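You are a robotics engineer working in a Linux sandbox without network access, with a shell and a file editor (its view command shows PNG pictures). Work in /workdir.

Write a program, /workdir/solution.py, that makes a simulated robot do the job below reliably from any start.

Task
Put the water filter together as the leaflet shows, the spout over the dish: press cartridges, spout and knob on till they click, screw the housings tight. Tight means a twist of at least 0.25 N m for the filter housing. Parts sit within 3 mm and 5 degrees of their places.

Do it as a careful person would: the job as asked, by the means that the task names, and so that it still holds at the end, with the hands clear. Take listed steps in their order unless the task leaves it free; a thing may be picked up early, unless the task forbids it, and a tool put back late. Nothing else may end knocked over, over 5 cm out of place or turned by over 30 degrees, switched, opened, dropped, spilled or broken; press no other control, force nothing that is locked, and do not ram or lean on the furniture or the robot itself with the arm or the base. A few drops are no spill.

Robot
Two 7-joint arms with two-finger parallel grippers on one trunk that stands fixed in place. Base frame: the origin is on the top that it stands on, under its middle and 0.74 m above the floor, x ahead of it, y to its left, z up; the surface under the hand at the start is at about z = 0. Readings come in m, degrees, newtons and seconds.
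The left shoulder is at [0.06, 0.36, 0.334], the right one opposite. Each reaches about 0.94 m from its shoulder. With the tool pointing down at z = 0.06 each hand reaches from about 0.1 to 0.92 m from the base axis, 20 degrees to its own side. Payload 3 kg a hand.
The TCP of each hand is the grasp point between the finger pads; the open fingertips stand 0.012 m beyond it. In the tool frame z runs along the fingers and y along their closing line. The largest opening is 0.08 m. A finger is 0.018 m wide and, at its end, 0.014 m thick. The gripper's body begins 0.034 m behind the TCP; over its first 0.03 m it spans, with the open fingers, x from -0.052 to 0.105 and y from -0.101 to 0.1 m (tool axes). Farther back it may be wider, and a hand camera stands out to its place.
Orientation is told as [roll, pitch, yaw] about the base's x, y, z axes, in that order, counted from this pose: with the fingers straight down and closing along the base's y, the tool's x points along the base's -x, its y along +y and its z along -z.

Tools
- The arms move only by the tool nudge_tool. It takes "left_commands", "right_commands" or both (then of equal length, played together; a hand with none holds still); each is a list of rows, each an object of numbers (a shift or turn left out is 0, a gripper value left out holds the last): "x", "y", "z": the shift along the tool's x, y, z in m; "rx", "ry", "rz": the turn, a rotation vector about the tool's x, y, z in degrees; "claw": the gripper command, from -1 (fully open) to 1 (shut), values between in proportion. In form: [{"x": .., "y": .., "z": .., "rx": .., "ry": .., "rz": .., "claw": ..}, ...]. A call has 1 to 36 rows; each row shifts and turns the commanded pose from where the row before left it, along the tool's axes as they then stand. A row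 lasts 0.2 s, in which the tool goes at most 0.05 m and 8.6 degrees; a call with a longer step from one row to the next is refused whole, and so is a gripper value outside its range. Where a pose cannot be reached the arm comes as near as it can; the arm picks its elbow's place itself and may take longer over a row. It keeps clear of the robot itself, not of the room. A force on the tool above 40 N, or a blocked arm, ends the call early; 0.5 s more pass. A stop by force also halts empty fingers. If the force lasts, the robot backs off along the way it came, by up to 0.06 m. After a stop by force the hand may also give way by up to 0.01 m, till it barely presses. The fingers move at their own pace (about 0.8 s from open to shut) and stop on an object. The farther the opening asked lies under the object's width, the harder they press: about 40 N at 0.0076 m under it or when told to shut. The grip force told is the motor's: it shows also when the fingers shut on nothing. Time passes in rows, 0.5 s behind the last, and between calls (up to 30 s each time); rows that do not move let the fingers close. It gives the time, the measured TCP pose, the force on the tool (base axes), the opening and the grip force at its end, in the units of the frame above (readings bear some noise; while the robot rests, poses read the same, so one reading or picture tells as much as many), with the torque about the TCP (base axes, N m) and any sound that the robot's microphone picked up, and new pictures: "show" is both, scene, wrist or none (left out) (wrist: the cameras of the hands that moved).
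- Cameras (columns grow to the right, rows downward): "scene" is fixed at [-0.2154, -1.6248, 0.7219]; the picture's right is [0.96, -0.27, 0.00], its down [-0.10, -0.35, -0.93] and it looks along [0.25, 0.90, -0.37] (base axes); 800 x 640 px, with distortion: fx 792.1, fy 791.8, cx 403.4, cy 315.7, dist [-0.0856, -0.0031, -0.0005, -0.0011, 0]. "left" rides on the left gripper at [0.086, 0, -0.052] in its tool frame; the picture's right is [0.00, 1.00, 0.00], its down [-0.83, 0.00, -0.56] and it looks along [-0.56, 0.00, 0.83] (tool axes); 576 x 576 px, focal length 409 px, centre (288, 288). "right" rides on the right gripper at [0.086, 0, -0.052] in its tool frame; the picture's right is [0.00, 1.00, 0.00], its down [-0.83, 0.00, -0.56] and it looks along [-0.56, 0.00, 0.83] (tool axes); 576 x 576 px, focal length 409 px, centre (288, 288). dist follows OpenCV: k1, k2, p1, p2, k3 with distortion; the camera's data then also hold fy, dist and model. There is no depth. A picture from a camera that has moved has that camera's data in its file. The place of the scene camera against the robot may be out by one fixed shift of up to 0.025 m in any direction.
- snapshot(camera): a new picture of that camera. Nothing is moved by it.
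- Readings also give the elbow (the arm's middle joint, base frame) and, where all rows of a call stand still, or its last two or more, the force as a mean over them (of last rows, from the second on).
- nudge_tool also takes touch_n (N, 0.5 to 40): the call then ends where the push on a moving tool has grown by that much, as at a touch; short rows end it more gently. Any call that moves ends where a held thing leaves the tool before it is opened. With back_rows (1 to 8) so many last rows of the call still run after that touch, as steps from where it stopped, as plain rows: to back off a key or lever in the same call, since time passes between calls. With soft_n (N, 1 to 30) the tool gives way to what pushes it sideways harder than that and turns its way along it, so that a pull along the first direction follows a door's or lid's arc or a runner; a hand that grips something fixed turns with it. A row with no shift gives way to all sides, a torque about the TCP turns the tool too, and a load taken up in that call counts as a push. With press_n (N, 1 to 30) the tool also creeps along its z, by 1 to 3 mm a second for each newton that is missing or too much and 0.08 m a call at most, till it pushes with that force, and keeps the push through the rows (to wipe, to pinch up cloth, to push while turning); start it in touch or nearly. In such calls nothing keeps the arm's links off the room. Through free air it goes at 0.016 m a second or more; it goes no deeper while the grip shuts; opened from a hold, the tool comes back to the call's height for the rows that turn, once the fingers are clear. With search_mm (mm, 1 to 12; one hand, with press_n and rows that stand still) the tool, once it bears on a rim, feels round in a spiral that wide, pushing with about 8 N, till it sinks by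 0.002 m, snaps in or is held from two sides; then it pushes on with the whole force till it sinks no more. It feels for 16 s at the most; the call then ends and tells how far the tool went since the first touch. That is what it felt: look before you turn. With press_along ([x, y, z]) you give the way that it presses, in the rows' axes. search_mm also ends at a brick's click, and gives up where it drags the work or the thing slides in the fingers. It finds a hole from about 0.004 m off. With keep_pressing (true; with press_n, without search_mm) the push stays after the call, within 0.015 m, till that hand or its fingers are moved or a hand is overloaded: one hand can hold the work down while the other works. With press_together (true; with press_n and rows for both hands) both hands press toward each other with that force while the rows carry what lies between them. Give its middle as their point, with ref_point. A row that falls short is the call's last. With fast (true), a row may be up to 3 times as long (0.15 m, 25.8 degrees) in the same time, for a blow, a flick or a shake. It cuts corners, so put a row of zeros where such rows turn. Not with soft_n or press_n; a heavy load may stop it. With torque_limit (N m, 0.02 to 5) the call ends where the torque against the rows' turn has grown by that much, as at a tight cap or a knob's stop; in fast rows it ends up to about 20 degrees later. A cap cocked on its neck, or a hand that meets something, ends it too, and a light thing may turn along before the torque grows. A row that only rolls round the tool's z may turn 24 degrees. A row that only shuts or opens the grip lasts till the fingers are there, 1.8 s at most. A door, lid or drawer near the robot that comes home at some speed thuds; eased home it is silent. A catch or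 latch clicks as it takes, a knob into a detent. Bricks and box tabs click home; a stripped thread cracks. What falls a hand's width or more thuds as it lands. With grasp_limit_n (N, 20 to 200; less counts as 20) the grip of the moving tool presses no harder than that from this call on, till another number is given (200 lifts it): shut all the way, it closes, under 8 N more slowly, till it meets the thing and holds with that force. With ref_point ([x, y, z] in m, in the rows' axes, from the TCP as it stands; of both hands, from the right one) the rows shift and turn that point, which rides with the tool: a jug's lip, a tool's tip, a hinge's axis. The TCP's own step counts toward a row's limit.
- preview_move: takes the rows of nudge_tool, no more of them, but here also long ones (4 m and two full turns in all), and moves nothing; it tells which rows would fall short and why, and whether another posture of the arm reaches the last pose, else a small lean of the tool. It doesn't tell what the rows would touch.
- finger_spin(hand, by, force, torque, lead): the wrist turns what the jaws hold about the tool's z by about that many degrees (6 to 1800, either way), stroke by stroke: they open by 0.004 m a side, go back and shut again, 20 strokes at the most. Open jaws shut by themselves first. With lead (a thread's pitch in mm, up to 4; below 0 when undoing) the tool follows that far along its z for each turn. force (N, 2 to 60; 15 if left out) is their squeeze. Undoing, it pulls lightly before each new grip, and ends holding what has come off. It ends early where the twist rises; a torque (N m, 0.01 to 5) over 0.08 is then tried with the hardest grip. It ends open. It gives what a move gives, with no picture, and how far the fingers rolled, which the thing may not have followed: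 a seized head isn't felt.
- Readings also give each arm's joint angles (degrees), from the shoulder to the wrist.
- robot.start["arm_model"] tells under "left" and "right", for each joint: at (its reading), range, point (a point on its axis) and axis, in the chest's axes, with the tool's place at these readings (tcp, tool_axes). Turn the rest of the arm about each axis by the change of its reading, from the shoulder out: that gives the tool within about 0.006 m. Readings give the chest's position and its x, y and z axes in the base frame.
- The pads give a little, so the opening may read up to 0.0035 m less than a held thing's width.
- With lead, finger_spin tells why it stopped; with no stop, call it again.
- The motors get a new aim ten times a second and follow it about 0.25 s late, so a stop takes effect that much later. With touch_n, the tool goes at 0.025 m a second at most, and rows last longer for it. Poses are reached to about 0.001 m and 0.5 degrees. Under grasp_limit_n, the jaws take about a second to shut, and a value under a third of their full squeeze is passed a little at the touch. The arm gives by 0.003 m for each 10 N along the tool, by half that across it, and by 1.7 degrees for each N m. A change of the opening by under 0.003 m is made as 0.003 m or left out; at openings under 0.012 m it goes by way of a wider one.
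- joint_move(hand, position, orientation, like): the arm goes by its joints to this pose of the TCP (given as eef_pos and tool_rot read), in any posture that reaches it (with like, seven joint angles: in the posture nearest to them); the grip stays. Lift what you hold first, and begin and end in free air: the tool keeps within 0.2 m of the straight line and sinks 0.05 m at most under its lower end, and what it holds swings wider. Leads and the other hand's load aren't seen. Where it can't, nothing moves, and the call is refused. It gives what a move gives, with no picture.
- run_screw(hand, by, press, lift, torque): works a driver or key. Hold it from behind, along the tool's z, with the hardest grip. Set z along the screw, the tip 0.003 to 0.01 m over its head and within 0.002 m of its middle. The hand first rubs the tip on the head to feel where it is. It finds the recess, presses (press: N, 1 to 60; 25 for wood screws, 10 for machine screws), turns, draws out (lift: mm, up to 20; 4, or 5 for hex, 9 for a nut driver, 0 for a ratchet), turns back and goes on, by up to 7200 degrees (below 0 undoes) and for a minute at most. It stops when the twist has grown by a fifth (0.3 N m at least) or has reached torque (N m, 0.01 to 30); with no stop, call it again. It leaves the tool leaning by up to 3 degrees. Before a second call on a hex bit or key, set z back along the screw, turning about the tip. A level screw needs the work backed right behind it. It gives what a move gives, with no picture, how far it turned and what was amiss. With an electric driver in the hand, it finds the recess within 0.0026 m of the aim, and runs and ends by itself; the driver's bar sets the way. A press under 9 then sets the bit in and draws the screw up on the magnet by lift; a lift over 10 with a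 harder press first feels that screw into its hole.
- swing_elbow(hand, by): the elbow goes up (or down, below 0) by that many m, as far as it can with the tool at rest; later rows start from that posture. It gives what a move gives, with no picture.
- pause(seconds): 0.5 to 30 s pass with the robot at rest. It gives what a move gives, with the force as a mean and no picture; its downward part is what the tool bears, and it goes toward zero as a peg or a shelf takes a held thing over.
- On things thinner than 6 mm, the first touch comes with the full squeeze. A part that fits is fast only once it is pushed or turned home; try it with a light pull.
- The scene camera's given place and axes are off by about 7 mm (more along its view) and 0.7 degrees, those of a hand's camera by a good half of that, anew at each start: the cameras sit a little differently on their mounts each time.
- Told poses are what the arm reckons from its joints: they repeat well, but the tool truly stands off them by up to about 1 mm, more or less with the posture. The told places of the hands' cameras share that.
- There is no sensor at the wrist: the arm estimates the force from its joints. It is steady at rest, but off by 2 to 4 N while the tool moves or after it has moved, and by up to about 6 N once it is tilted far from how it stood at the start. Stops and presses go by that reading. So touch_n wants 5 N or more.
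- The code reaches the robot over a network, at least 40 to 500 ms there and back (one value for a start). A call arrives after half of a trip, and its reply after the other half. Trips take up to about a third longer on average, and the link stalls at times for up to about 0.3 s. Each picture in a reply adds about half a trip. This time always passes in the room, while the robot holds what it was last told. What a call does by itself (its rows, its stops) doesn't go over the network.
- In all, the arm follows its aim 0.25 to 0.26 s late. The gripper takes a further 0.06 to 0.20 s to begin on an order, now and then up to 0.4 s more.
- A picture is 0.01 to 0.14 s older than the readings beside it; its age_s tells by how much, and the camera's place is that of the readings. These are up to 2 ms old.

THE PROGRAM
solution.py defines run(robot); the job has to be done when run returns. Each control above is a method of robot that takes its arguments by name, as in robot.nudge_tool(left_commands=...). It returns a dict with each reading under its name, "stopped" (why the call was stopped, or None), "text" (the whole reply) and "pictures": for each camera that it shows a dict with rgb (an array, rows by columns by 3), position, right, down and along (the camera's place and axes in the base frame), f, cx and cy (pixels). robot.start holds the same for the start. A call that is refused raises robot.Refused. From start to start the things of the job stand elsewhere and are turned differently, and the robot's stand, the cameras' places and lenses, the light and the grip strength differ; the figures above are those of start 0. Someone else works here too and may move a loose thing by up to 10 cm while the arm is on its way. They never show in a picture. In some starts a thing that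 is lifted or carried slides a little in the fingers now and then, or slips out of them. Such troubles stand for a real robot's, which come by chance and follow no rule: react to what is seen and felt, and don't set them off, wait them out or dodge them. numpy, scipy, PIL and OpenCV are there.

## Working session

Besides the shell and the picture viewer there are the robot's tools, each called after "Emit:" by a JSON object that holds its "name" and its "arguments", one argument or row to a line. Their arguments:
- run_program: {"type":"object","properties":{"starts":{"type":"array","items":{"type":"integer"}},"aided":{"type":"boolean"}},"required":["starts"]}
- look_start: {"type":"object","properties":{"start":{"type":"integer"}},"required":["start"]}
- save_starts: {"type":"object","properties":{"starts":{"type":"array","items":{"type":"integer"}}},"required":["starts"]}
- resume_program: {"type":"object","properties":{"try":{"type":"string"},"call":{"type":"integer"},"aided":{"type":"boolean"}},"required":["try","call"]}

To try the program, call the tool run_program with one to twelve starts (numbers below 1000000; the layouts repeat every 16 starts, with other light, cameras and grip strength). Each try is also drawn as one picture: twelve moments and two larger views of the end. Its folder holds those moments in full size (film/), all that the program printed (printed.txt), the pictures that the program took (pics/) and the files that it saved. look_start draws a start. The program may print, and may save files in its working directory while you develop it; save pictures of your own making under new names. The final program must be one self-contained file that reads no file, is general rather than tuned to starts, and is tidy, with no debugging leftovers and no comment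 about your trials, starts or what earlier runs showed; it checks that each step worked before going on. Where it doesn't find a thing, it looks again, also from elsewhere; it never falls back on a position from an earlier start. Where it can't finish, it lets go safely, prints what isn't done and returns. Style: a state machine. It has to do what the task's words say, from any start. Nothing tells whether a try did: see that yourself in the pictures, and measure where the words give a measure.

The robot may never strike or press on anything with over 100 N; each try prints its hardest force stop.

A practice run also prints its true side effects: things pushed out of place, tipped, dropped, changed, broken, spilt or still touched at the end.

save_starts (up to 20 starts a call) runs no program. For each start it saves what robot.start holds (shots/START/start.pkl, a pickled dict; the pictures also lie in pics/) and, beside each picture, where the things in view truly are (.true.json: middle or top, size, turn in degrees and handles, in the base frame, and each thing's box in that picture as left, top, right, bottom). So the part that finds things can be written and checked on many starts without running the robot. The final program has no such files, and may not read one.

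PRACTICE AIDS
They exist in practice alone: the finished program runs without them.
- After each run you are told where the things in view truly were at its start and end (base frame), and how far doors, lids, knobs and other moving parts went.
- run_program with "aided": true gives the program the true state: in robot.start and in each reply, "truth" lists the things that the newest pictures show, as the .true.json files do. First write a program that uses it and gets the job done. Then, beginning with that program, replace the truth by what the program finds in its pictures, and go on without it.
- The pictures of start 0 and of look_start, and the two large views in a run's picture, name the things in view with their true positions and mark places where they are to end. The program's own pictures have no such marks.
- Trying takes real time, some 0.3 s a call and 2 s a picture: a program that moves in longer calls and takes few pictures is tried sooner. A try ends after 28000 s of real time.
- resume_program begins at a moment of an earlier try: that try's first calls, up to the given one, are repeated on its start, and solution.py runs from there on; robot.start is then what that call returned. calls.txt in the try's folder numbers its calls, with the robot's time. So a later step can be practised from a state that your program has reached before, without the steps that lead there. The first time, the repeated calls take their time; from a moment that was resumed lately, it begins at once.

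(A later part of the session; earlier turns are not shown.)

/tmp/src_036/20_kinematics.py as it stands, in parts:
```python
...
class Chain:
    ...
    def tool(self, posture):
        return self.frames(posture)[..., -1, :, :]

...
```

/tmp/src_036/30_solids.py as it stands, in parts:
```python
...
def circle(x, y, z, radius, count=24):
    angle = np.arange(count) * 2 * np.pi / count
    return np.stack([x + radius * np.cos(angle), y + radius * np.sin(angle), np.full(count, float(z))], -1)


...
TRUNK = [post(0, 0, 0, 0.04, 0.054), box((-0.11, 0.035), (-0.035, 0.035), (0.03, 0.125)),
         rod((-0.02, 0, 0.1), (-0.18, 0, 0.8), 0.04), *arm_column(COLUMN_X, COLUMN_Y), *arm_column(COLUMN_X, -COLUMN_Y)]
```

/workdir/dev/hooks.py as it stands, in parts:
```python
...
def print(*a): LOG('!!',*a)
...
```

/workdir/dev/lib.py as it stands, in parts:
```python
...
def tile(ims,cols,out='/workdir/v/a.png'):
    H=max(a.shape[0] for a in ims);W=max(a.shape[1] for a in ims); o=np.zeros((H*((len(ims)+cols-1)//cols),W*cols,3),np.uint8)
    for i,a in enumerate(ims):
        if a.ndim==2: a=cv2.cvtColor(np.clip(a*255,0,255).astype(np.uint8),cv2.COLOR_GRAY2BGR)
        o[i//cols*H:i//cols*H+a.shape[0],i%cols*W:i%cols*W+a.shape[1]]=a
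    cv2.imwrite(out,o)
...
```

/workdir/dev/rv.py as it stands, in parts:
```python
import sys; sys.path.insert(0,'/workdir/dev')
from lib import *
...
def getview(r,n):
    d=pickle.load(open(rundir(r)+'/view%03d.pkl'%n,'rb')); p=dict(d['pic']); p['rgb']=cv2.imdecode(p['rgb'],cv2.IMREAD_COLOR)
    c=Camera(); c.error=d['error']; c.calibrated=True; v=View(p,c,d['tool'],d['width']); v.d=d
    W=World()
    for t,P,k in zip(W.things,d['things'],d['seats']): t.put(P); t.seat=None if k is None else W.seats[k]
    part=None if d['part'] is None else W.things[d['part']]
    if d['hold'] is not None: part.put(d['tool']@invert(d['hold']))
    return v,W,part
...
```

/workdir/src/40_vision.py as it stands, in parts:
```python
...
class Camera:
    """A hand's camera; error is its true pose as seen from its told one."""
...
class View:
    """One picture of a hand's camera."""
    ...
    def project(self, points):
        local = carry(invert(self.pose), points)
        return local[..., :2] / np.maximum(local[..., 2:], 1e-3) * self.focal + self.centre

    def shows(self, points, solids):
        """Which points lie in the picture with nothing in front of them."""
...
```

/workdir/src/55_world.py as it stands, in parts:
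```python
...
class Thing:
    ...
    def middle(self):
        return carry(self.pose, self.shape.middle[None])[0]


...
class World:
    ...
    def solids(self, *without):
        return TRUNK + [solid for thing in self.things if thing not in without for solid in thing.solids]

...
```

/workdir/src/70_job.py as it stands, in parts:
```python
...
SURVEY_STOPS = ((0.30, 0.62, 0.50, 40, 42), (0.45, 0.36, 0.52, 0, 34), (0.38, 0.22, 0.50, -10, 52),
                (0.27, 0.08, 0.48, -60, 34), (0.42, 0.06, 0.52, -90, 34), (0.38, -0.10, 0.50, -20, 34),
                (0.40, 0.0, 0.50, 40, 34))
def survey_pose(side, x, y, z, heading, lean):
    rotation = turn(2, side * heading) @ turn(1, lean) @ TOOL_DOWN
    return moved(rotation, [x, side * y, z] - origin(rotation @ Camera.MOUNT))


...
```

Emit:
{"name": "run_program", "arguments": {
  "starts": [165,166,167,168,169,170,171,172,173,174,175,176],
  "aided": true
}}

```text
start 165: the program ran to its end; ended at 1515 s after 610 calls; force stops 0; side effects: none; picture: runs/044_start165/film.png
truly, at the start (base frame, m): seal ring middle [0.498, 0.157, 0.004], turned -51.0 degrees; seal ring middle [0.293, 0.161, 0.004], turned -117.0 degrees; seal ring middle [0.175, 0.141, 0.004], turned -146.0 degrees; drip dish middle [0.137, -0.073, 0.01], turned -70.0 degrees; sediment cartridge middle [0.28, 0.314, 0.017], turned -104.0 degrees; filter housing middle [0.599, 0.479, 0.028], turned -50.0 degrees; carbon cartridge middle [0.375, 0.545, 0.017], turned -100.0 degrees; filter housing middle [0.214, 0.435, 0.028], turned 31.0 degrees; mineral cartridge middle [0.19, 0.316, 0.017], turned -125.0 degrees; filter housing middle [0.489, 0.37, 0.028], turned 6.0 degrees; spout middle [0.231, -0.092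, 0.009], turned -104.0 degrees; tap knob middle [0.523, 0.043, 0.013], turned 17.0 degrees; leaflet middle [0.669, 0.14, 0.133], turned -90.0 degrees; spout rest middle [0.4, -0.15, 0.014], turned -90.0 degrees
truly, at the end (base frame, m): seal ring middle [0.418, 0.185, 0.034], turned -47.0 degrees; seal ring middle [0.419, 0.1, 0.034], turned -115.0 degrees; seal ring middle [0.417, 0.271, 0.034], turned -148.0 degrees; drip dish middle [0.389, 0.029, 0.032], turned -40.0 degrees; filter housing middle [0.418, 0.185, 0.087], turned -137.0 degrees; filter housing middle [0.418, 0.1, 0.087], turned 156.0 degrees; filter housing middle [0.418, 0.27, 0.087], turned -138.0 degrees; spout middle [0.421, 0.028, 0.105], turned -90.0 degrees; tap knob middle [0.43, -0.028, 0.043], turned -102.0 degrees
setbacks 1 open 0

start 166: the program ran to its end; ended at 1491 s after 559 calls; force stops 0; side effects: none; picture: runs/044_start166/film.png
truly, at the start (base frame, m): seal ring middle [0.323, -0.049, 0.004], turned 76.0 degrees; seal ring middle [0.514, 0.056, 0.004], turned -74.0 degrees; seal ring middle [0.313, -0.148, 0.004], turned -108.0 degrees; drip dish middle [0.208, -0.142, 0.01], turned 104.0 degrees; sediment cartridge middle [0.282, 0.064, 0.017], turned 86.0 degrees; carbon cartridge middle [0.307, 0.316, 0.017], turned -10.0 degrees; mineral cartridge middle [0.365, 0.202, 0.017], turned 17.0 degrees; filter housing middle [0.514, 0.202, 0.028], turned -5.0 degrees; spout middle [0.52, -0.15, 0.009], turned 99.0 degrees; tap knob middle [0.333, -0.26, 0.013], turned 35.0 degrees; leaflet middle [0.669, -0.06, 0.133], turned -90.0 degrees; spout rest middle [0.4, -0.35, 0.014], turned -90.0 degrees
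truly, at the end (base frame, m): seal ring middle [0.418, -0.015, 0.034], turned 73.0 degrees; seal ring middle [0.418, 0.071, 0.034], turned -73.0 degrees; seal ring middle [0.417, -0.1, 0.034], turned -105.0 degrees; drip dish middle [0.388, -0.172, 0.032], turned 61.0 degrees; filter housing middle [0.418, -0.1, 0.087], turned -141.0 degrees; filter housing middle [0.418, -0.015, 0.087], turned 176.0 degrees; filter housing middle [0.418, 0.07, 0.087], turned 130.0 degrees; spout middle [0.421, -0.172, 0.105], turned -90.0 degrees; tap knob middle [0.43, -0.228, 0.043], turned 153.0 degrees
setbacks 1 open 0

start 167: the program ran to its end; ended at 1649 s after 724 calls; force stops 0; side effects: none; picture: runs/044_start167/film.png
truly, at the start (base frame, m): seal ring middle [0.508, -0.093, 0.004], turned 140.0 degrees; seal ring middle [0.257, -0.168, 0.004], turned -98.0 degrees; seal ring middle [0.189, -0.264, 0.004], turned 82.0 degrees; drip dish middle [0.27, -0.415, 0.01], turned -18.0 degrees; sediment cartridge middle [0.34, 0.233, 0.017], turned -30.0 degrees; filter housing middle [0.309, 0.042, 0.028], turned -111.0 degrees; carbon cartridge middle [0.408, 0.355, 0.017], turned -97.0 degrees; filter housing middle [0.279, 0.385, 0.028], turned -48.0 degrees; mineral cartridge middle [0.194, 0.213, 0.017], turned -155.0 degrees; filter housing middle [0.466, 0.187, 0.028], turned 145.0 degrees; spout middle [0.464, -0.286, 0.014], turned 108.0 degrees; tap knob middle [0.33, -0.118, 0.013], turned -88.0 degrees; spout rest middle [0.4, -0.35, 0.014], turned -90.0 degrees; leaflet middle [0.677, 0.007, 0.133], turned -90.0 degrees
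truly, at the end (base frame, m): seal ring middle [0.419, -0.1, 0.034], turned 139.0 degrees; seal ring middle [0.419, -0.015, 0.034], turned -98.0 degrees; seal ring middle [0.418, 0.07, 0.034], turned 87.0 degrees; drip dish middle [0.39, -0.171, 0.032], turned -60.0 degrees; filter housing middle [0.418, -0.015, 0.087], turned 33.0 degrees; filter housing middle [0.418, -0.1, 0.087], turned 127.0 degrees; filter housing middle [0.418, 0.07, 0.087], turned -107.0 degrees; spout middle [0.421, -0.172, 0.105], turned -90.0 degrees; tap knob middle [0.43, -0.228, 0.043], turned 32.0 degrees
setbacks 5 open 0

start 168: the program ran to its end; ended at 1520 s after 565 calls; force stops 0; side effects: none; picture: runs/044_start168/film.png
truly, at the start (base frame, m): seal ring middle [0.5, -0.196, 0.004], turned 17.0 degrees; seal ring middle [0.232, -0.12, 0.004], turned 38.0 degrees; seal ring middle [0.204, -0.015, 0.004], turned 6.0 degrees; drip dish middle [0.109, -0.245, 0.01], turned -4.0 degrees; sediment cartridge middle [0.494, -0.039, 0.017], turned 100.0 degrees; filter housing middle [0.272, 0.125, 0.028], turned 32.0 degrees; carbon cartridge middle [0.484, 0.073, 0.017], turned 11.0 degrees; filter housing middle [0.439, 0.143, 0.028], turned 10.0 degrees; mineral cartridge middle [0.119, 0.143, 0.017], turned 24.0 degrees; filter housing middle [0.409, 0.256, 0.028], turned -81.0 degrees; spout middle [0.392, -0.521, 0.009], turned -150.0 degrees; tap knob middle [0.318, 0.003, 0.013], turned -37.0 degrees; leaflet middle [0.666, -0.103, 0.133], turned -89.0 degrees; spout rest middle [0.325, -0.426, 0.014], turned -114.0 degrees
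truly, at the end (base frame, m): seal ring middle [0.418, -0.15, 0.034], turned 20.0 degrees; seal ring middle [0.418, -0.065, 0.034], turned 40.0 degrees; seal ring middle [0.418, 0.021, 0.034], turned 5.0 degrees; drip dish middle [0.389, -0.222, 0.032], turned -136.0 degrees; filter housing middle [0.418, 0.02, 0.087], turned 149.0 degrees; filter housing middle [0.418, -0.065, 0.087], turned 162.0 degrees; filter housing middle [0.418, -0.15, 0.087], turned 164.0 degrees; spout middle [0.421, -0.222, 0.105], turned -90.0 degrees; tap knob middle [0.43, -0.278, 0.043], turned 54.0 degrees; tea basket middle [0.3, 0.8, 0.031], turned -90.0 degrees
setbacks 1 open 0

start 169: the program ran to its end; ended at 1524 s after 632 calls; force stops 3, the hardest at 40 N; side effects: none; picture: runs/044_start169/film.png
truly, at the start (base frame, m): seal ring middle [0.5, 0.154, 0.004], turned 32.0 degrees; seal ring middle [0.249, 0.15, 0.004], turned 155.0 degrees; seal ring middle [0.498, -0.078, 0.004], turned 168.0 degrees; drip dish middle [0.302, -0.37, 0.01], turned -4.0 degrees; sediment cartridge middle [0.282, 0.008, 0.017], turned -120.0 degrees; filter housing middle [0.361, 0.161, 0.028], turned -171.0 degrees; carbon cartridge middle [0.326, 0.351, 0.017], turned -114.0 degrees; filter housing middle [0.498, 0.305, 0.028], turned 169.0 degrees; mineral cartridge middle [0.167, 0.103, 0.017], turned 147.0 degrees; filter housing middle [0.189, 0.255, 0.028], turned -108.0 degrees; spout middle [0.512, -0.007, 0.014], turned 77.0 degrees; tap knob middle [0.44, -0.448, 0.013], turned 105.0 degrees; leaflet middle [0.669, -0.06, 0.133], turned -90.0 degrees; spout rest middle [0.4, -0.35, 0.014], turned -90.0 degrees
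truly, at the end (base frame, m): seal ring middle [0.417, 0.07, 0.034], turned 26.0 degrees; seal ring middle [0.418, -0.014, 0.034], turned 156.0 degrees; seal ring middle [0.417, -0.1, 0.034], turned 172.0 degrees; drip dish middle [0.389, -0.172, 0.032], turned -154.0 degrees; filter housing middle [0.418, 0.07, 0.087], turned 119.0 degrees; filter housing middle [0.418, -0.015, 0.087], turned -121.0 degrees; filter housing middle [0.418, -0.1, 0.087], turned -110.0 degrees; spout middle [0.421, -0.172, 0.105], turned -90.0 degrees; tap knob middle [0.43, -0.228, 0.043], turned -134.0 degrees
setbacks 1 open 0

start 170: the program ran to its end; ended at 1810 s after 723 calls; force stops 1, the hardest at 40 N; side effects: none; picture: runs/044_start170/film.png
truly, at the start (base frame, m): seal ring middle [0.198, 0.112, 0.004], turned -96.0 degrees; seal ring middle [0.128, -0.118, 0.004], turned -31.0 degrees; seal ring middle [0.202, 0.021, 0.004], turned 180.0 degrees; drip dish middle [0.496, -0.134, 0.01], turned 124.0 degrees; sediment cartridge middle [0.201, 0.349, 0.017], turned -107.0 degrees; filter housing middle [0.256, 0.212, 0.028], turned 7.0 degrees; carbon cartridge middle [0.337, 0.308, 0.017], turned -100.0 degrees; filter housing middle [0.517, 0.234, 0.028], turned 94.0 degrees; mineral cartridge middle [0.303, 0.064, 0.017], turned -55.0 degrees; filter housing middle [0.097, 0.181, 0.028], turned 5.0 degrees; spout middle [0.219, -0.106, 0.009], turned 49.0 degrees; tap knob middle [0.508, 0.025, 0.013], turned 164.0 degrees; leaflet middle [0.669, -0.005, 0.133], turned -91.0 degrees; spout rest middle [0.4, -0.25, 0.014], turned -90.0 degrees
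truly, at the end (base frame, m): seal ring middle [0.418, 0.085, 0.034], turned -94.0 degrees; seal ring middle [0.418, 0.17, 0.034], turned -17.0 degrees; seal ring middle [0.418, -0.001, 0.034], turned -179.0 degrees; drip dish middle [0.388, -0.071, 0.032], turned 158.0 degrees; filter housing middle [0.418, 0.0, 0.087], turned -114.0 degrees; filter housing middle [0.418, 0.17, 0.087], turned -68.0 degrees; filter housing middle [0.418, 0.085, 0.087], turned 116.0 degrees; spout middle [0.421, -0.072, 0.105], turned -90.0 degrees; tap knob middle [0.43, -0.128, 0.043], turned 149.0 degrees
setbacks 3 open 0

start 171: the program ran to its end; ended at 1504 s after 562 calls; force stops 1, the hardest at 40 N; side effects: none; picture: runs/044_start171/film.png
truly, at the start (base frame, m): seal ring middle [0.248, 0.044, 0.004], turned -7.0 degrees; seal ring middle [0.182, -0.059, 0.004], turned -52.0 degrees; seal ring middle [0.306, -0.1, 0.004], turned 95.0 degrees; drip dish middle [0.306, -0.303, 0.01], turned -94.0 degrees; sediment cartridge middle [0.327, -0.006, 0.017], turned -86.0 degrees; filter housing middle [0.308, 0.164, 0.028], turned -172.0 degrees; carbon cartridge middle [0.512, 0.242, 0.017], turned -63.0 degrees; filter housing middle [0.329, 0.31, 0.028], turned -142.0 degrees; mineral cartridge middle [0.331, 0.079, 0.043], turned 179.0 degrees; filter housing middle [0.155, 0.128, 0.028], turned -106.0 degrees; spout middle [0.18, -0.17, 0.009], turned -154.0 degrees; tap knob middle [0.524, -0.107, 0.013], turned 123.0 degrees; leaflet middle [0.663, -0.108, 0.133], turned -88.0 degrees; spout rest middle [0.4, -0.35, 0.014], turned -90.0 degrees
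truly, at the end (base frame, m): seal ring middle [0.418, 0.07, 0.034], turned -4.0 degrees; seal ring middle [0.418, -0.014, 0.034], turned -48.0 degrees; seal ring middle [0.418, -0.099, 0.034], turned 91.0 degrees; drip dish middle [0.389, -0.173, 0.032], turned -167.0 degrees; filter housing middle [0.418, -0.1, 0.087], turned -93.0 degrees; filter housing middle [0.418, -0.015, 0.087], turned 163.0 degrees; filter housing middle [0.418, 0.07, 0.087], turned 103.0 degrees; spout middle [0.421, -0.172, 0.105], turned -90.0 degrees; tap knob middle [0.43, -0.228, 0.043], turned -27.0 degrees
setbacks 0 open 0

start 172: the program ran to its end; ended at 1585 s after 663 calls; force stops 0; side effects: none; picture: runs/044_start172/film.png
truly, at the start (base frame, m): seal ring middle [0.293, -0.167, 0.004], turned 147.0 degrees; seal ring middle [0.515, -0.125, 0.004], turned -162.0 degrees; seal ring middle [0.513, -0.265, 0.004], turned 6.0 degrees; drip dish middle [0.195, -0.278, 0.01], turned -122.0 degrees; sediment cartridge middle [0.228, 0.224, 0.017], turned -21.0 degrees; filter housing middle [0.587, 0.253, 0.028], turned -45.0 degrees; carbon cartridge middle [0.195, -0.033, 0.017], turned 178.0 degrees; filter housing middle [0.205, 0.297, 0.028], turned -91.0 degrees; mineral cartridge middle [0.291, 0.079, 0.017], turned 68.0 degrees; filter housing middle [0.405, 0.241, 0.028], turned -147.0 degrees; spout middle [0.49, -0.133, 0.075], turned 162.0 degrees; tap knob middle [0.188, -0.101, 0.013], turned 96.0 degrees; leaflet middle [0.669, -0.06, 0.133], turned -90.0 degrees; spout rest middle [0.4, -0.35, 0.014], turned -90.0 degrees
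truly, at the end (base frame, m): seal ring middle [0.418, -0.099, 0.034], turned 178.0 degrees; seal ring middle [0.418, 0.069, 0.034], turned -162.0 degrees; seal ring middle [0.418, -0.014, 0.034], turned 5.0 degrees; drip dish middle [0.389, -0.173, 0.032], turned 153.0 degrees; filter housing middle [0.418, -0.015, 0.087], turned -136.0 degrees; filter housing middle [0.418, -0.1, 0.087], turned 78.0 degrees; filter housing middle [0.418, 0.07, 0.087], turned 164.0 degrees; spout middle [0.421, -0.171, 0.105], turned -91.0 degrees; tap knob middle [0.43, -0.228, 0.043], turned 80.0 degrees
setbacks 3 open 0

start 173: the program ran to its end; ended at 1711 s after 759 calls; force stops 0; side effects: none; picture: runs/044_start173/film.png
truly, at the start (base frame, m): seal ring middle [0.507, 0.211, 0.004], turned -77.0 degrees; seal ring middle [0.153, 0.144, 0.004], turned -96.0 degrees; seal ring middle [0.297, 0.099, 0.004], turned 76.0 degrees; sediment cartridge middle [0.555, 0.42, 0.017], turned 142.0 degrees; filter housing middle [0.432, 0.523, 0.028], turned 95.0 degrees; carbon cartridge middle [0.386, 0.407, 0.017], turned -136.0 degrees; filter housing middle [0.268, 0.349, 0.028], turned 136.0 degrees; mineral cartridge middle [0.199, 0.471, 0.017], turned -137.0 degrees; filter housing middle [0.289, 0.215, 0.028], turned 82.0 degrees; spout middle [0.479, -0.229, 0.015], turned -124.0 degrees; tap knob middle [0.546, -0.135, 0.013], turned -99.0 degrees; leaflet middle [0.669, 0.14, 0.133], turned -90.0 degrees; spout rest middle [0.47, -0.179, 0.014], turned -90.0 degrees
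truly, at the end (base frame, m): seal ring middle [0.418, 0.185, 0.034], turned -73.0 degrees; seal ring middle [0.418, 0.271, 0.034], turned -94.0 degrees; seal ring middle [0.418, 0.1, 0.034], turned 77.0 degrees; drip dish middle [0.389, 0.029, 0.032], turned -92.0 degrees; filter housing middle [0.418, 0.27, 0.087], turned -105.0 degrees; filter housing middle [0.418, 0.185, 0.087], turned -160.0 degrees; filter housing middle [0.418, 0.1, 0.087], turned -152.0 degrees; spout middle [0.421, 0.028, 0.105], turned -90.0 degrees; tap knob middle [0.43, -0.028, 0.043], turned -158.0 degrees
setbacks 5 open 0

start 174: the program ran to its end; ended at 1757 s after 730 calls; force stops 0; side effects: none; picture: runs/044_start174/film.png
truly, at the start (base frame, m): seal ring middle [0.187, 0.276, 0.004], turned 7.0 degrees; seal ring middle [0.21, -0.338, 0.004], turned -98.0 degrees; seal ring middle [0.315, 0.009, 0.004], turned -175.0 degrees; drip dish middle [0.421, -0.495, 0.01], turned -106.0 degrees; sediment cartridge middle [0.382, 0.325, 0.017], turned 67.0 degrees; filter housing middle [0.185, -0.068, 0.028], turned 7.0 degrees; carbon cartridge middle [0.173, 0.039, 0.017], turned -134.0 degrees; filter housing middle [0.303, 0.196, 0.028], turned -27.0 degrees; mineral cartridge middle [0.324, 0.101, 0.017], turned 64.0 degrees; filter housing middle [0.52, 0.139, 0.028], turned 160.0 degrees; spout middle [0.179, -0.192, 0.009], turned 69.0 degrees; tap knob middle [0.274, -0.072, 0.013], turned 140.0 degrees; leaflet middle [0.586, -0.154, 0.133], turned -97.0 degrees; spout rest middle [0.4, -0.35, 0.014], turned -90.0 degrees
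truly, at the end (base frame, m): seal ring middle [0.418, 0.071, 0.034], turned 9.0 degrees; seal ring middle [0.418, -0.1, 0.034], turned -93.0 degrees; seal ring middle [0.418, -0.014, 0.034], turned -175.0 degrees; drip dish middle [0.39, -0.173, 0.032], turned 152.0 degrees; filter housing middle [0.418, -0.015, 0.087], turned -145.0 degrees; filter housing middle [0.418, -0.1, 0.087], turned -87.0 degrees; filter housing middle [0.418, 0.07, 0.087], turned -17.0 degrees; spout middle [0.421, -0.171, 0.105], turned -93.0 degrees; tap knob middle [0.43, -0.228, 0.043], turned -12.0 degrees; tea basket middle [0.3, 0.85, 0.031], turned -90.0 degrees
setbacks 7 open 0

start 175: the program ran to its end; ended at 1427 s after 538 calls; force stops 0; side effects: none; picture: runs/044_start175/film.png
truly, at the start (base frame, m): seal ring middle [0.3, -0.075, 0.004], turned -16.0 degrees; seal ring middle [0.217, 0.167, 0.004], turned 130.0 degrees; seal ring middle [0.238, -0.329, 0.004], turned -137.0 degrees; drip dish middle [0.33, -0.47, 0.01], turned 25.0 degrees; sediment cartridge middle [0.299, 0.055, 0.017], turned -76.0 degrees; filter housing middle [0.304, 0.282, 0.028], turned -177.0 degrees; carbon cartridge middle [0.545, 0.37, 0.017], turned -66.0 degrees; mineral cartridge middle [0.162, 0.028, 0.017], turned -88.0 degrees; filter housing middle [0.428, 0.283, 0.028], turned 120.0 degrees; spout middle [0.313, -0.147, 0.015], turned -95.0 degrees; tap knob middle [0.504, -0.132, 0.013], turned 19.0 degrees; leaflet middle [0.655, -0.027, 0.133], turned -87.0 degrees; spout rest middle [0.4, -0.35, 0.014], turned -90.0 degrees
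truly, at the end (base frame, m): seal ring middle [0.419, -0.014, 0.034], turned -21.0 degrees; seal ring middle [0.418, 0.07, 0.034], turned 133.0 degrees; seal ring middle [0.417, -0.1, 0.034], turned -139.0 degrees; drip dish middle [0.389, -0.173, 0.032], turned -5.0 degrees; filter housing middle [0.418, -0.015, 0.087], turned -152.0 degrees; filter housing middle [0.418, -0.1, 0.087], turned -104.0 degrees; filter housing middle [0.418, 0.07, 0.087], turned -125.0 degrees; spout middle [0.421, -0.172, 0.105], turned -90.0 degrees; tap knob middle [0.43, -0.228, 0.043], turned -24.0 degrees
setbacks 0 open 0

start 176: the program ran to its end; ended at 1974 s after 849 calls; force stops 0; side effects: none; picture: runs/044_start176/film.png
truly, at the start (base frame, m): seal ring middle [0.191, -0.5, 0.004], turned -36.0 degrees; seal ring middle [0.212, -0.297, 0.004], turned -8.0 degrees; drip dish middle [0.302, -0.499, 0.01], turned -41.0 degrees; sediment cartridge middle [0.461, 0.128, 0.017], turned -101.0 degrees; filter housing middle [0.082, 0.22, 0.028], turned -9.0 degrees; carbon cartridge middle [0.325, 0.126, 0.017], turned 12.0 degrees; filter housing middle [0.142, 0.055, 0.028], turned -158.0 degrees; mineral cartridge middle [0.327, 0.322, 0.017], turned 171.0 degrees; filter housing middle [0.504, 0.273, 0.028], turned -45.0 degrees; spout middle [0.419, -0.09, 0.075], turned -102.0 degrees; tap knob middle [0.267, -0.135, 0.013], turned 117.0 degrees; leaflet middle [0.619, -0.11, 0.133], turned -90.0 degrees; spout rest middle [0.35, -0.4, 0.014], turned -90.0 degrees
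truly, at the end (base frame, m): seal ring middle [0.368, -0.065, 0.034], turned 37.0 degrees; seal ring middle [0.368, 0.02, 0.034], turned 3.0 degrees; seal ring middle [0.368, -0.149, 0.034], turned 27.0 degrees; drip dish middle [0.339, -0.222, 0.032], turned -41.0 degrees; filter housing middle [0.368, -0.15, 0.087], turned -92.0 degrees; filter housing middle [0.368, 0.02, 0.087], turned -107.0 degrees; filter housing middle [0.368, -0.065, 0.087], turned 104.0 degrees; spout middle [0.527, -0.474, 0.075], turned -106.0 degrees; tap knob middle [0.267, -0.135, 0.013], turned 117.0 degrees
setbacks 11 open 2
```

```bash
cd /workdir; grep -v seatfit runs/044_start176/log.txt | awk '/PLAN.*dish/{f=1} f' | cut -c1-170 | tail -90; echo; grep -v seatfit runs/044_start176/log.txt | grep -n "spout" | head -20 | cut -c1-170
```

```text
PLAN 1669s right dish at [ 0.302 -0.499  0.01 ] grip z24 tilt 32 -> seat
   v135 appro d(0.1 -0.2 -0.0) turn 0 sup 0.71 truth-fit (-0.6 0.3 -0.0)
   width 0.0544
   v136 fit dish d(3.2 0.2 -3.4) rot[0 0 0] sup 0.63 truth-fit (-0.4 -0.7 -4.1)
   v136 fit dish d(0.5 0.1 -0.4) rot[ 0  0 -1] sup 0.89 truth-fit (-0.8 -0.1 -0.2)
   feel off (-0.0 0.1 2.0)
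   v137 check d(0.5 0.2 0.3) turn 1 sup 0.86 truth-fit (-0.6 -0.8 -0.3)
!! Setback: no spout is found
   (v138 in choose)
SURVEY
SURVEYED ['white', 'black', 'green'] missing ['spout'] base (360.2 -119.4 -0.0) ['(4.7 -3.1 2.6)', '(3.2 -5.1 -2.9)']
!! Setback: no spout is found
   (v153 in choose)
SURVEY
SURVEYED ['white', 'black', 'green'] missing ['spout'] base (360.2 -119.4 -0.0) ['(4.7 -3.1 2.6)', '(3.2 -5.1 -2.9)']
!! Setback: no spout is found
   (v168 in choose)
SURVEY
SURVEYED ['white', 'black', 'green'] missing ['spout'] base (360.2 -119.4 -0.0) ['(4.7 -3.1 2.6)', '(3.2 -5.1 -2.9)']
!! Setback: no spout is found
   (v183 in choose)
LEAVE
   hop err 1.0
   hop err 0.0
!! Not done: a spout isn't fitted.
!! Not done: a knob isn't fitted.
END clock 1974 real 2120

67:PLAN 467s right spout at [ 0.419 -0.09   0.075] grip z125 tilt 0 -> up
70:   v52 fit spout d(1.6 -0.2 -0.6) rot[0 0 0] sup 0.82 truth-fit (0.0 0.3 0.2)
185:SURVEYED ['white', 'black', 'green'] missing ['spout'] base (360.2 -119.4 -0.0) ['(4.7 -3.1 2.6)', '(3.2 -5.1 -2.9)']
230:!! Setback: no spout is found
233:SURVEYED ['white', 'black', 'green'] missing ['spout'] base (360.2 -119.4 -0.0) ['(4.7 -3.1 2.6)', '(3.2 -5.1 -2.9)']
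234:!! Setback: no spout is found
237:SURVEYED ['white', 'black', 'green'] missing ['spout'] base (360.2 -119.4 -0.0) ['(4.7 -3.1 2.6)', '(3.2 -5.1 -2.9)']
238:!! Setback: no spout is found
241:SURVEYED ['white', 'black', 'green'] missing ['spout'] base (360.2 -119.4 -0.0) ['(4.7 -3.1 2.6)', '(3.2 -5.1 -2.9)']
242:!! Setback: no spout is found
247:!! Not done: a spout isn't fitted.
```

```bash
cd /workdir; for r in runs/043_start164 runs/044_start*; do echo "$r: $(grep '^!!' $r/log.txt | sed 's/!! Setback: //; s/stopped in row [0-9]* ([a-z]* hand): //; s/; the commanded.*//' | cut -c1-60 | sort | uniq -c | tr -s ' ' | tr '\n' ';')"; done
```

```text
runs/043_start164:  1 !! hop off 25.0; 2 the held thing left the tool; 1 the housing isn't where it was; 1 the place isn't free; 1 the way is out of reach;
runs/044_start165:  1 the seal ring isn't where it was;
runs/044_start166:  1 the held thing left the tool;
runs/044_start167:  1 !! hop off 6.0; 1 !! hop off 7.0; 1 the black cartridge isn't where it was put; 1 the fingers met something; 1 the held thing left the tool; 2 the way is out of reach;
runs/044_start168:  1 the way is out of reach;
runs/044_start169:  1 there is no way to the seal ring;
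runs/044_start170:  1 !! hop off 6.0; 1 !! hop off 8.0; 2 the held thing left the tool; 1 the housing doesn't screw down;
runs/044_start171: 
runs/044_start172:  1 !! hop off 6.0; 1 !! hop off 7.0; 2 the held thing left the tool; 1 the way is out of reach;
runs/044_start173:  1 !! hop off 6.0; 1 the green cartridge isn't where it was; 3 the held thing left the tool; 1 the spout isn't where it was;
runs/044_start174:  1 !! hop off 6.0; 1 the fingers met something; 3 the held thing left the tool; 1 the housing isn't where it was put; 2 the way is out of reach;
runs/044_start175: 
runs/044_start176:  1 !! Not done: a knob isn't fitted.; 1 !! Not done: a spout isn't fitted.; 1 !! hop off 8.0; 4 no spout is found; 2 the held thing left the tool; 1 the housing isn't where it was; 1 the seal ring isn't in the fingers; 1 the way is out of reach; 2 the way on is out of reach;
```

```bash
cd /workdir; grep -v seatfit runs/044_start176/log.txt | sed -n '60,80p;165,190p' | cut -c1-190; python3 - <<'E'
import sys; sys.path.insert(0,'/workdir/dev')
from rv import *
ims=[]
for n in range(139,153):
    v,W,part=getview('044_start176',n)
    if n==139: print([ (t.shape.name,None if t.pose is None else t.middle.round(3).tolist()) for t in W.things[:3]])
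    T=[x for x in v.d['truth'] if x['name']=='spout']
    c=np.array([0.527,-0.474,0.075]); u=v.project(c[None])[0]
    print(n,v.d['hand'],u.round(),bool(T),v.shows(c[None],W.solids())[0])
    if (u>-20).all() and (u<600).all():
        im=v.rgb[...,::-1].copy(); cv2.circle(im,tuple(u.astype(int)),60,(0,0,255),1); cv2.putText(im,str(n),(5,20),0,0.7,(0,0,255),2); ims.append(im)
tile(ims,3)
E
```

```text
!! hop off 8.0
PLAN 437s right seal ring at [ 0.46  -0.221  0.004] grip z16 tilt 0 -> seat
   v48 appro d(0.8 0.2 0.0) turn 0 sup 0.92 truth-fit (-1.4 -0.7 -0.0)
   width 0.0053
   v49 fit seal  d(-0.7 0.3 2.6) rot[0 0 0] sup 0.89 truth-fit (0.7 -1.8 0.0)
   feel off (0.2 0.8 -0.3)
   v50 check d(0.3 0.0 0.0) turn 0 sup 0.93 truth-fit (-0.6 -0.6 -0.0)
PLAN 467s right spout at [ 0.419 -0.09   0.075] grip z125 tilt 0 -> up
   v51 appro d(-0.5 -0.4 -0.0) turn 0 sup 0.78 truth-fit (0.1 0.1 -0.2)
   width 0.0084
   v52 fit spout d(1.6 -0.2 -0.6) rot[0 0 0] sup 0.82 truth-fit (0.0 0.3 0.2)
   feel off (-0.4 -1.0 6.1)
   v53 check d(-0.0 -0.5 0.0) turn 0 sup 0.61 truth-fit (-0.1 -0.2 -0.2)
PLAN 505s right black cartridge at [0.325 0.126 0.017] grip z30 tilt 105 -> lie
   v54 appro d(-0.4 -0.6 -0.0) turn 0 sup 0.83 truth-fit (0.0 0.3 -0.1)
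   width 0.0319
   v55 fit black d(-0.3 0.2 0.2) rot[0 1 0] sup 0.82 truth-fit (0.0 -0.4 -0.2)
   feel off (0.1 1.4 5.5)
   v56 check d(-3.7 -1.2 -0.0) turn 0 sup 0.82 truth-fit (0.7 -0.4 -0.1)
PLAN 548s left black cartridge at [ 0.186 -0.061  0.017] grip z69 tilt 60 -> up
   v57 appro d(0.0 0.7 0.0) turn 0 sup 0.76 truth-fit (0.7 -1.1 -0.1)
   screwed (1100, 0.5) (889.0, True) h -0.9 ['fingers rolled: 889.0']
PLAN 1197s left housing at [0.082 0.221 0.028] grip z8 tilt 150 -> lie
   v93 appro d(0.8 -0.5 -0.0) turn 0 sup 0.85 truth-fit (-1.0 0.0 -0.2)
   width 0.0550
   v94 fit housi d(-0.2 -0.2 0.7) rot[1 0 0] sup 0.97 truth-fit (-0.9 -0.6 0.4)
   feel off (0.4 0.1 5.1)
   v95 check d(0.7 -1.2 -0.0) turn 1 sup 0.86 truth-fit (-0.7 -1.3 -1.2)
PLAN 1239s right housing at [0.351 0.219 0.028] grip z82 tilt 60 -> up
   preview 1 of 24 right hand would fall short: row 6, 7, 8, 9, 10, 11, 12, 13, 14, 15, 16, 17, 18, 19 (row 6: the arm would meet the other arm; short by 0.01 m and 0.0 degrees; another post
!! Setback: the way on is out of reach
   (v96 in approach)
RECOVER
   feel off (-0.1 -0.3 -0.1)
LOOK_AGAIN
   preview 2 of 25 right hand would fall short: row 7, 8, 9, 10, 11, 12, 13, 14, 15, 16, 17, 18, 19, 20, 21, 22, 23, 24, 25 (row 7: the arm would meet the other arm; short by 0.002 m and 3.0
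!! Setback: the way is out of reach
   (v99 in look_again)
RECOVER
   feel off (0.0 0.0 -0.3)
SURVEY
SURVEYED ['white', 'black', 'green'] missing ['spout'] base (360.2 -119.4 -0.0) ['(4.7 -3.1 2.6)', '(3.2 -5.1 -2.9)']
PLAN 1342s right housing at [0.35  0.219 0.028] grip z82 tilt 60 -> up
   v114 appro d(0.4 -0.7 -0.0) turn 0 sup 0.75 truth-fit (-0.5 -0.5 -1.2)
   orient housi -2.51
PLAN 1380s right housing at [0.353 0.219 0.028] grip z82 tilt 60 -> up
   v115 appro d(-3.1 -0.5 -0.0) turn 180 sup 0.85 truth-fit (0.3 -0.6 -1.2)
[('base', [0.36, -0.119, 0.026]), ('leaflet', [0.619, -0.109, 0.133]), ('spout rest', [0.35, -0.4, 0.014])]
139 left [-572. -117.] True False
140 left [-517.  364.] True False
141 left [-624.  807.] True False
142 left [215. 935.] True False
143 left [382. 809.] True False
144 left [-39. 563.] True False
145 left [-171.   74.] True False
146 right [514. 446.] True False
147 right [149. 359.] True True
148 right [-51. 530.] True False
149 right [-157.   50.] True False
150 right [ 189. -117.] True False
151 right [-312.  222.] True False
152 right [-10. 691.] True False
```

View /workdir/v/a.png

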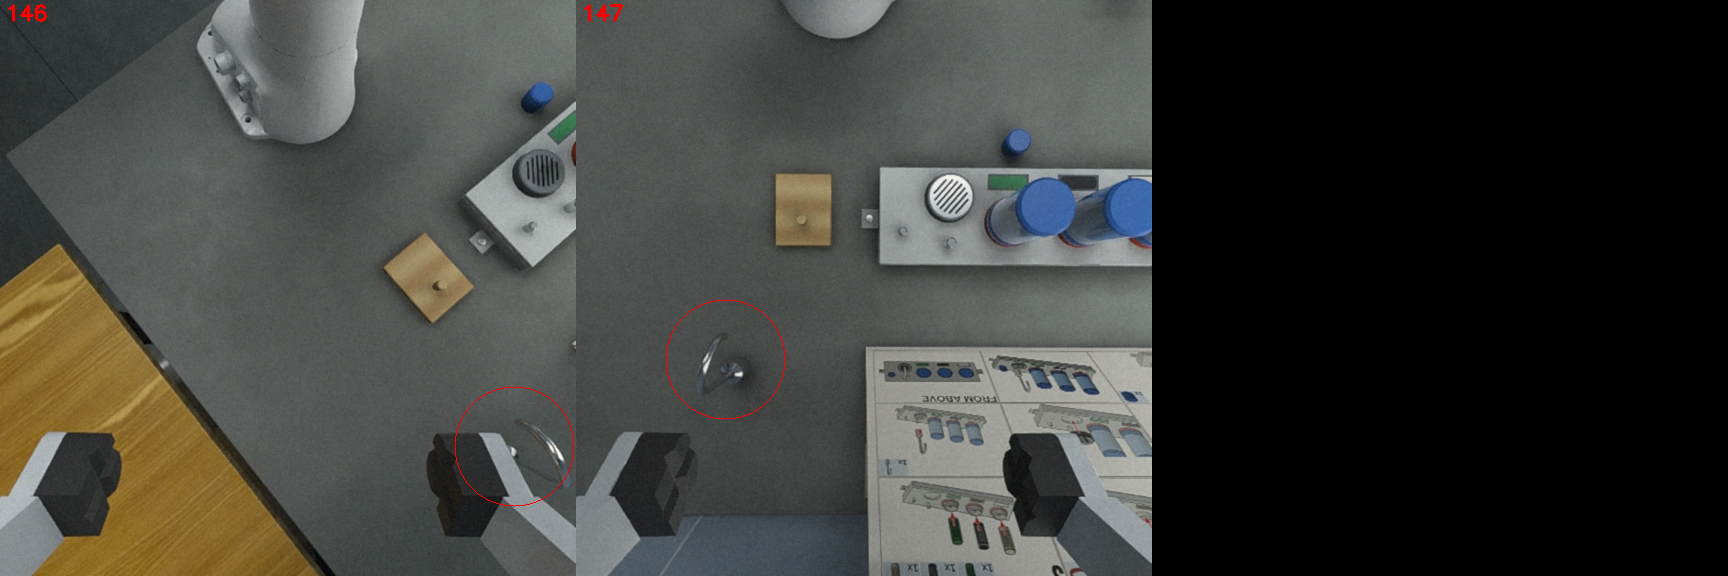

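```bash
cd /workdir; cat > dev/cover.py <<'E'
import sys; sys.path.insert(0,'/workdir/dev')
from rv import *
v0,W,_=getview('044_start176',139)
def fake(tool):
    P=tool@Camera.MOUNT; c=Camera(); c.calibrated=True
    return View(dict(right=P[:3,0],down=P[:3,1],along=P[:3,2],position=P[:3,3],f=409,cx=288,cy=288,rgb=np.zeros((576,576,3))),c,tool,0.08)
def cover(stops,solids):
    xs=np.arange(0.05,0.8,0.05); ys=np.arange(0.7,-0.71,-0.05); tot=np.zeros((len(xs),len(ys)),int)
    X,Y=np.meshgrid(xs,ys,indexing='ij')
    for side in (1,-1):
        for s in stops:
            v=fake(survey_pose(side,*s)); ok=np.ones(X.size,bool)
            for z in (0.005,0.08): ok&=v.shows(np.stack([X.ravel(),Y.ravel(),np.full(X.size,z)],-1),solids)
            tot+=ok.reshape(X.shape)
    print('     '+' '.join('%2d'%round(abs(y)*100) for y in ys))
    for x,row in list(zip(xs,tot))[::-1]: print('%.2f '%x+' '.join('%2d'%n if n else ' .' for n in row))
if __name__=='__main__':
    extra=eval(sys.argv[1]) if len(sys.argv)>1 else ()
    cover(SURVEY_STOPS+tuple(extra),TRUNK+W.leaflet.solids)
E
python3 dev/cover.py; python3 dev/cover.py "[(0.55,0.55,0.50,20,34),(0.45,0.45,0.5,-150,50)]" | head -16
```

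```text
     70 65 60 55 50 45 40 35 30 25 20 15 10  5  0  5 10 15 20 25 30 35 40 45 50 55 60 65 70
0.75  .  .  .  .  1  1  1  1  1  1  1  .  .  .  .  .  .  .  .  .  .  1  1  1  1  .  .  .  .
0.70  .  .  .  .  1  1  1  2  2  2  2  1  .  .  .  .  .  .  .  .  .  1  1  1  1  .  .  .  .
0.65  .  .  .  .  1  1  1  2  2  2  2  4  .  .  .  .  .  .  .  .  .  1  1  1  1  .  .  .  .
0.60  .  .  .  .  1  1  1  3  3  3  4  4  .  .  .  .  .  .  .  .  .  1  1  1  1  .  .  .  .
0.55  .  2  1  1  1  1  1  2  3  5  6  7  1  .  .  .  .  .  .  .  .  2  1  1  1  1  1  2  .
0.50  1  2  1  1  1  2  1  2  4  6  8  8  9  7  6  7  9  8  8  6  4  2  1  2  1  1  1  2  1
0.45  1  2  2  1  2  2  2  2  5  6  8  9 10  8  8  8 10  9  8  6  5  2  2  2  2  1  2  2  1
0.40  1  2  2  2  2  2  4  7  6  6  8 10 10  8  8  8 10 10  8  6  6  7  4  2  2  2  2  2  1
0.35  1  2  2  2  3  3  5  7  7  6  9 10 10  8  8  8 10 10  9  6  7  7  5  3  3  2  2  2  1
0.30  1  2  2  2  3  2  3  5  6  7 10 10 10  9 10  9 10 10 10  7  6  5  3  2  3  2  2  2  1
0.25  1  2  2  3  3  3  3  6  6  9 10  9  9 10 10 10  9  9 10  9  6  6  3  3  3  3  2  2  1
0.20  1  2  2  3  3  3  3  5  6  7  9  9  8 10 10 10  8  9  9  7  6  5  3  3  3  3  2  2  1
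0.15  1  2  3  3  3  3  3  4  6  6  6  7  9 10 10 10  9  7  6  6  6  4  3  3  3  3  3  2  1
0.10  1  1  2  2  2  2  .  .  1  3  3  4  5  7  6  7  5  4  3  3  1  .  .  2  2  2  2  1  1
0.05  1  1  2  2  2  .  .  .  .  3  3  2  2  5  .  5  2  2  3  3  .  .  .  .  2  2  2  1  1
     70 65 60 55 50 45 40 35 30 25 20 15 10  5  0  5 10 15 20 25 30 35 40 45 50 55 60 65 70
0.75  2  2  2  2  3  2  2  2  2  1  1  .  .  .  .  .  .  .  .  .  1  2  2  2  3  2  2  2  2
0.70  2  2  2  2  3  3  3  4  4  3  2  1  .  .  .  .  .  .  .  .  .  3  3  3  3  2  2  2  2
0.65  2  2  2  2  3  3  3  4  4  3  2  4  .  .  .  .  .  .  .  .  .  3  3  3  3  2  2  2  2
0.60  2  2  2  2  3  3  3  5  5  4  4  4  .  .  .  .  .  .  .  .  .  3  3  3  3  2  2  2  2
0.55  2  4  3  3  3  3  3  4  4  6  6  7  1  .  .  .  .  .  .  .  .  4  3  3  3  3  3  4  2
0.50  3  4  3  3  3  4  3  4  5  7  8  8  9  7  6  7  9  8  8  7  5  4  3  4  3  3  3  4  3
0.45  3  4  4  3  4  4  4  4  7  7  8  9 10  8  8  8 10  9  8  7  7  4  4  4  4  3  4  4  3
0.40  3  4  4  4  4  4  6  9  8  8  9 10 10  8  8  8 10 10  9  8  8  9  6  4  4  4  4  4  3
0.35  3  3  3  3  5  5  7  9  8  6  9 10 10  8  8  8 10 10  9  6  8  9  7  5  5  3  3  3  3
0.30  2  3  3  3  5  4  4  5  6  7 10 10 10  9 10  9 10 10 10  7  6  5  4  4  5  3  3  3  2
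0.25  2  3  3  4  3  3  3  6  6  9 10  9  9 10 10 10  9  9 10  9  6  6  3  3  3  4  3  3  2
0.20  2  2  2  3  3  3  3  5  6  7  9  9  8 10 10 10  8  9  9  7  6  5  3  3  3  3  2  2  2
0.15  1  2  3  3  3  3  3  4  6  6  6  7  9 10 10 10  9  7  6  6  6  4  3  3  3  3  3  2  1
0.10  1  1  2  2  2  2  .  .  1  3  3  4  5  7  6  7  5  4  3  3  1  .  .  2  2  2  2  1  1
0.05  1  1  2  2  2  .  .  .  .  3  3  2  2  5  .  5  2  2  3  3  .  .  .  .  2  2  2  1  1
```

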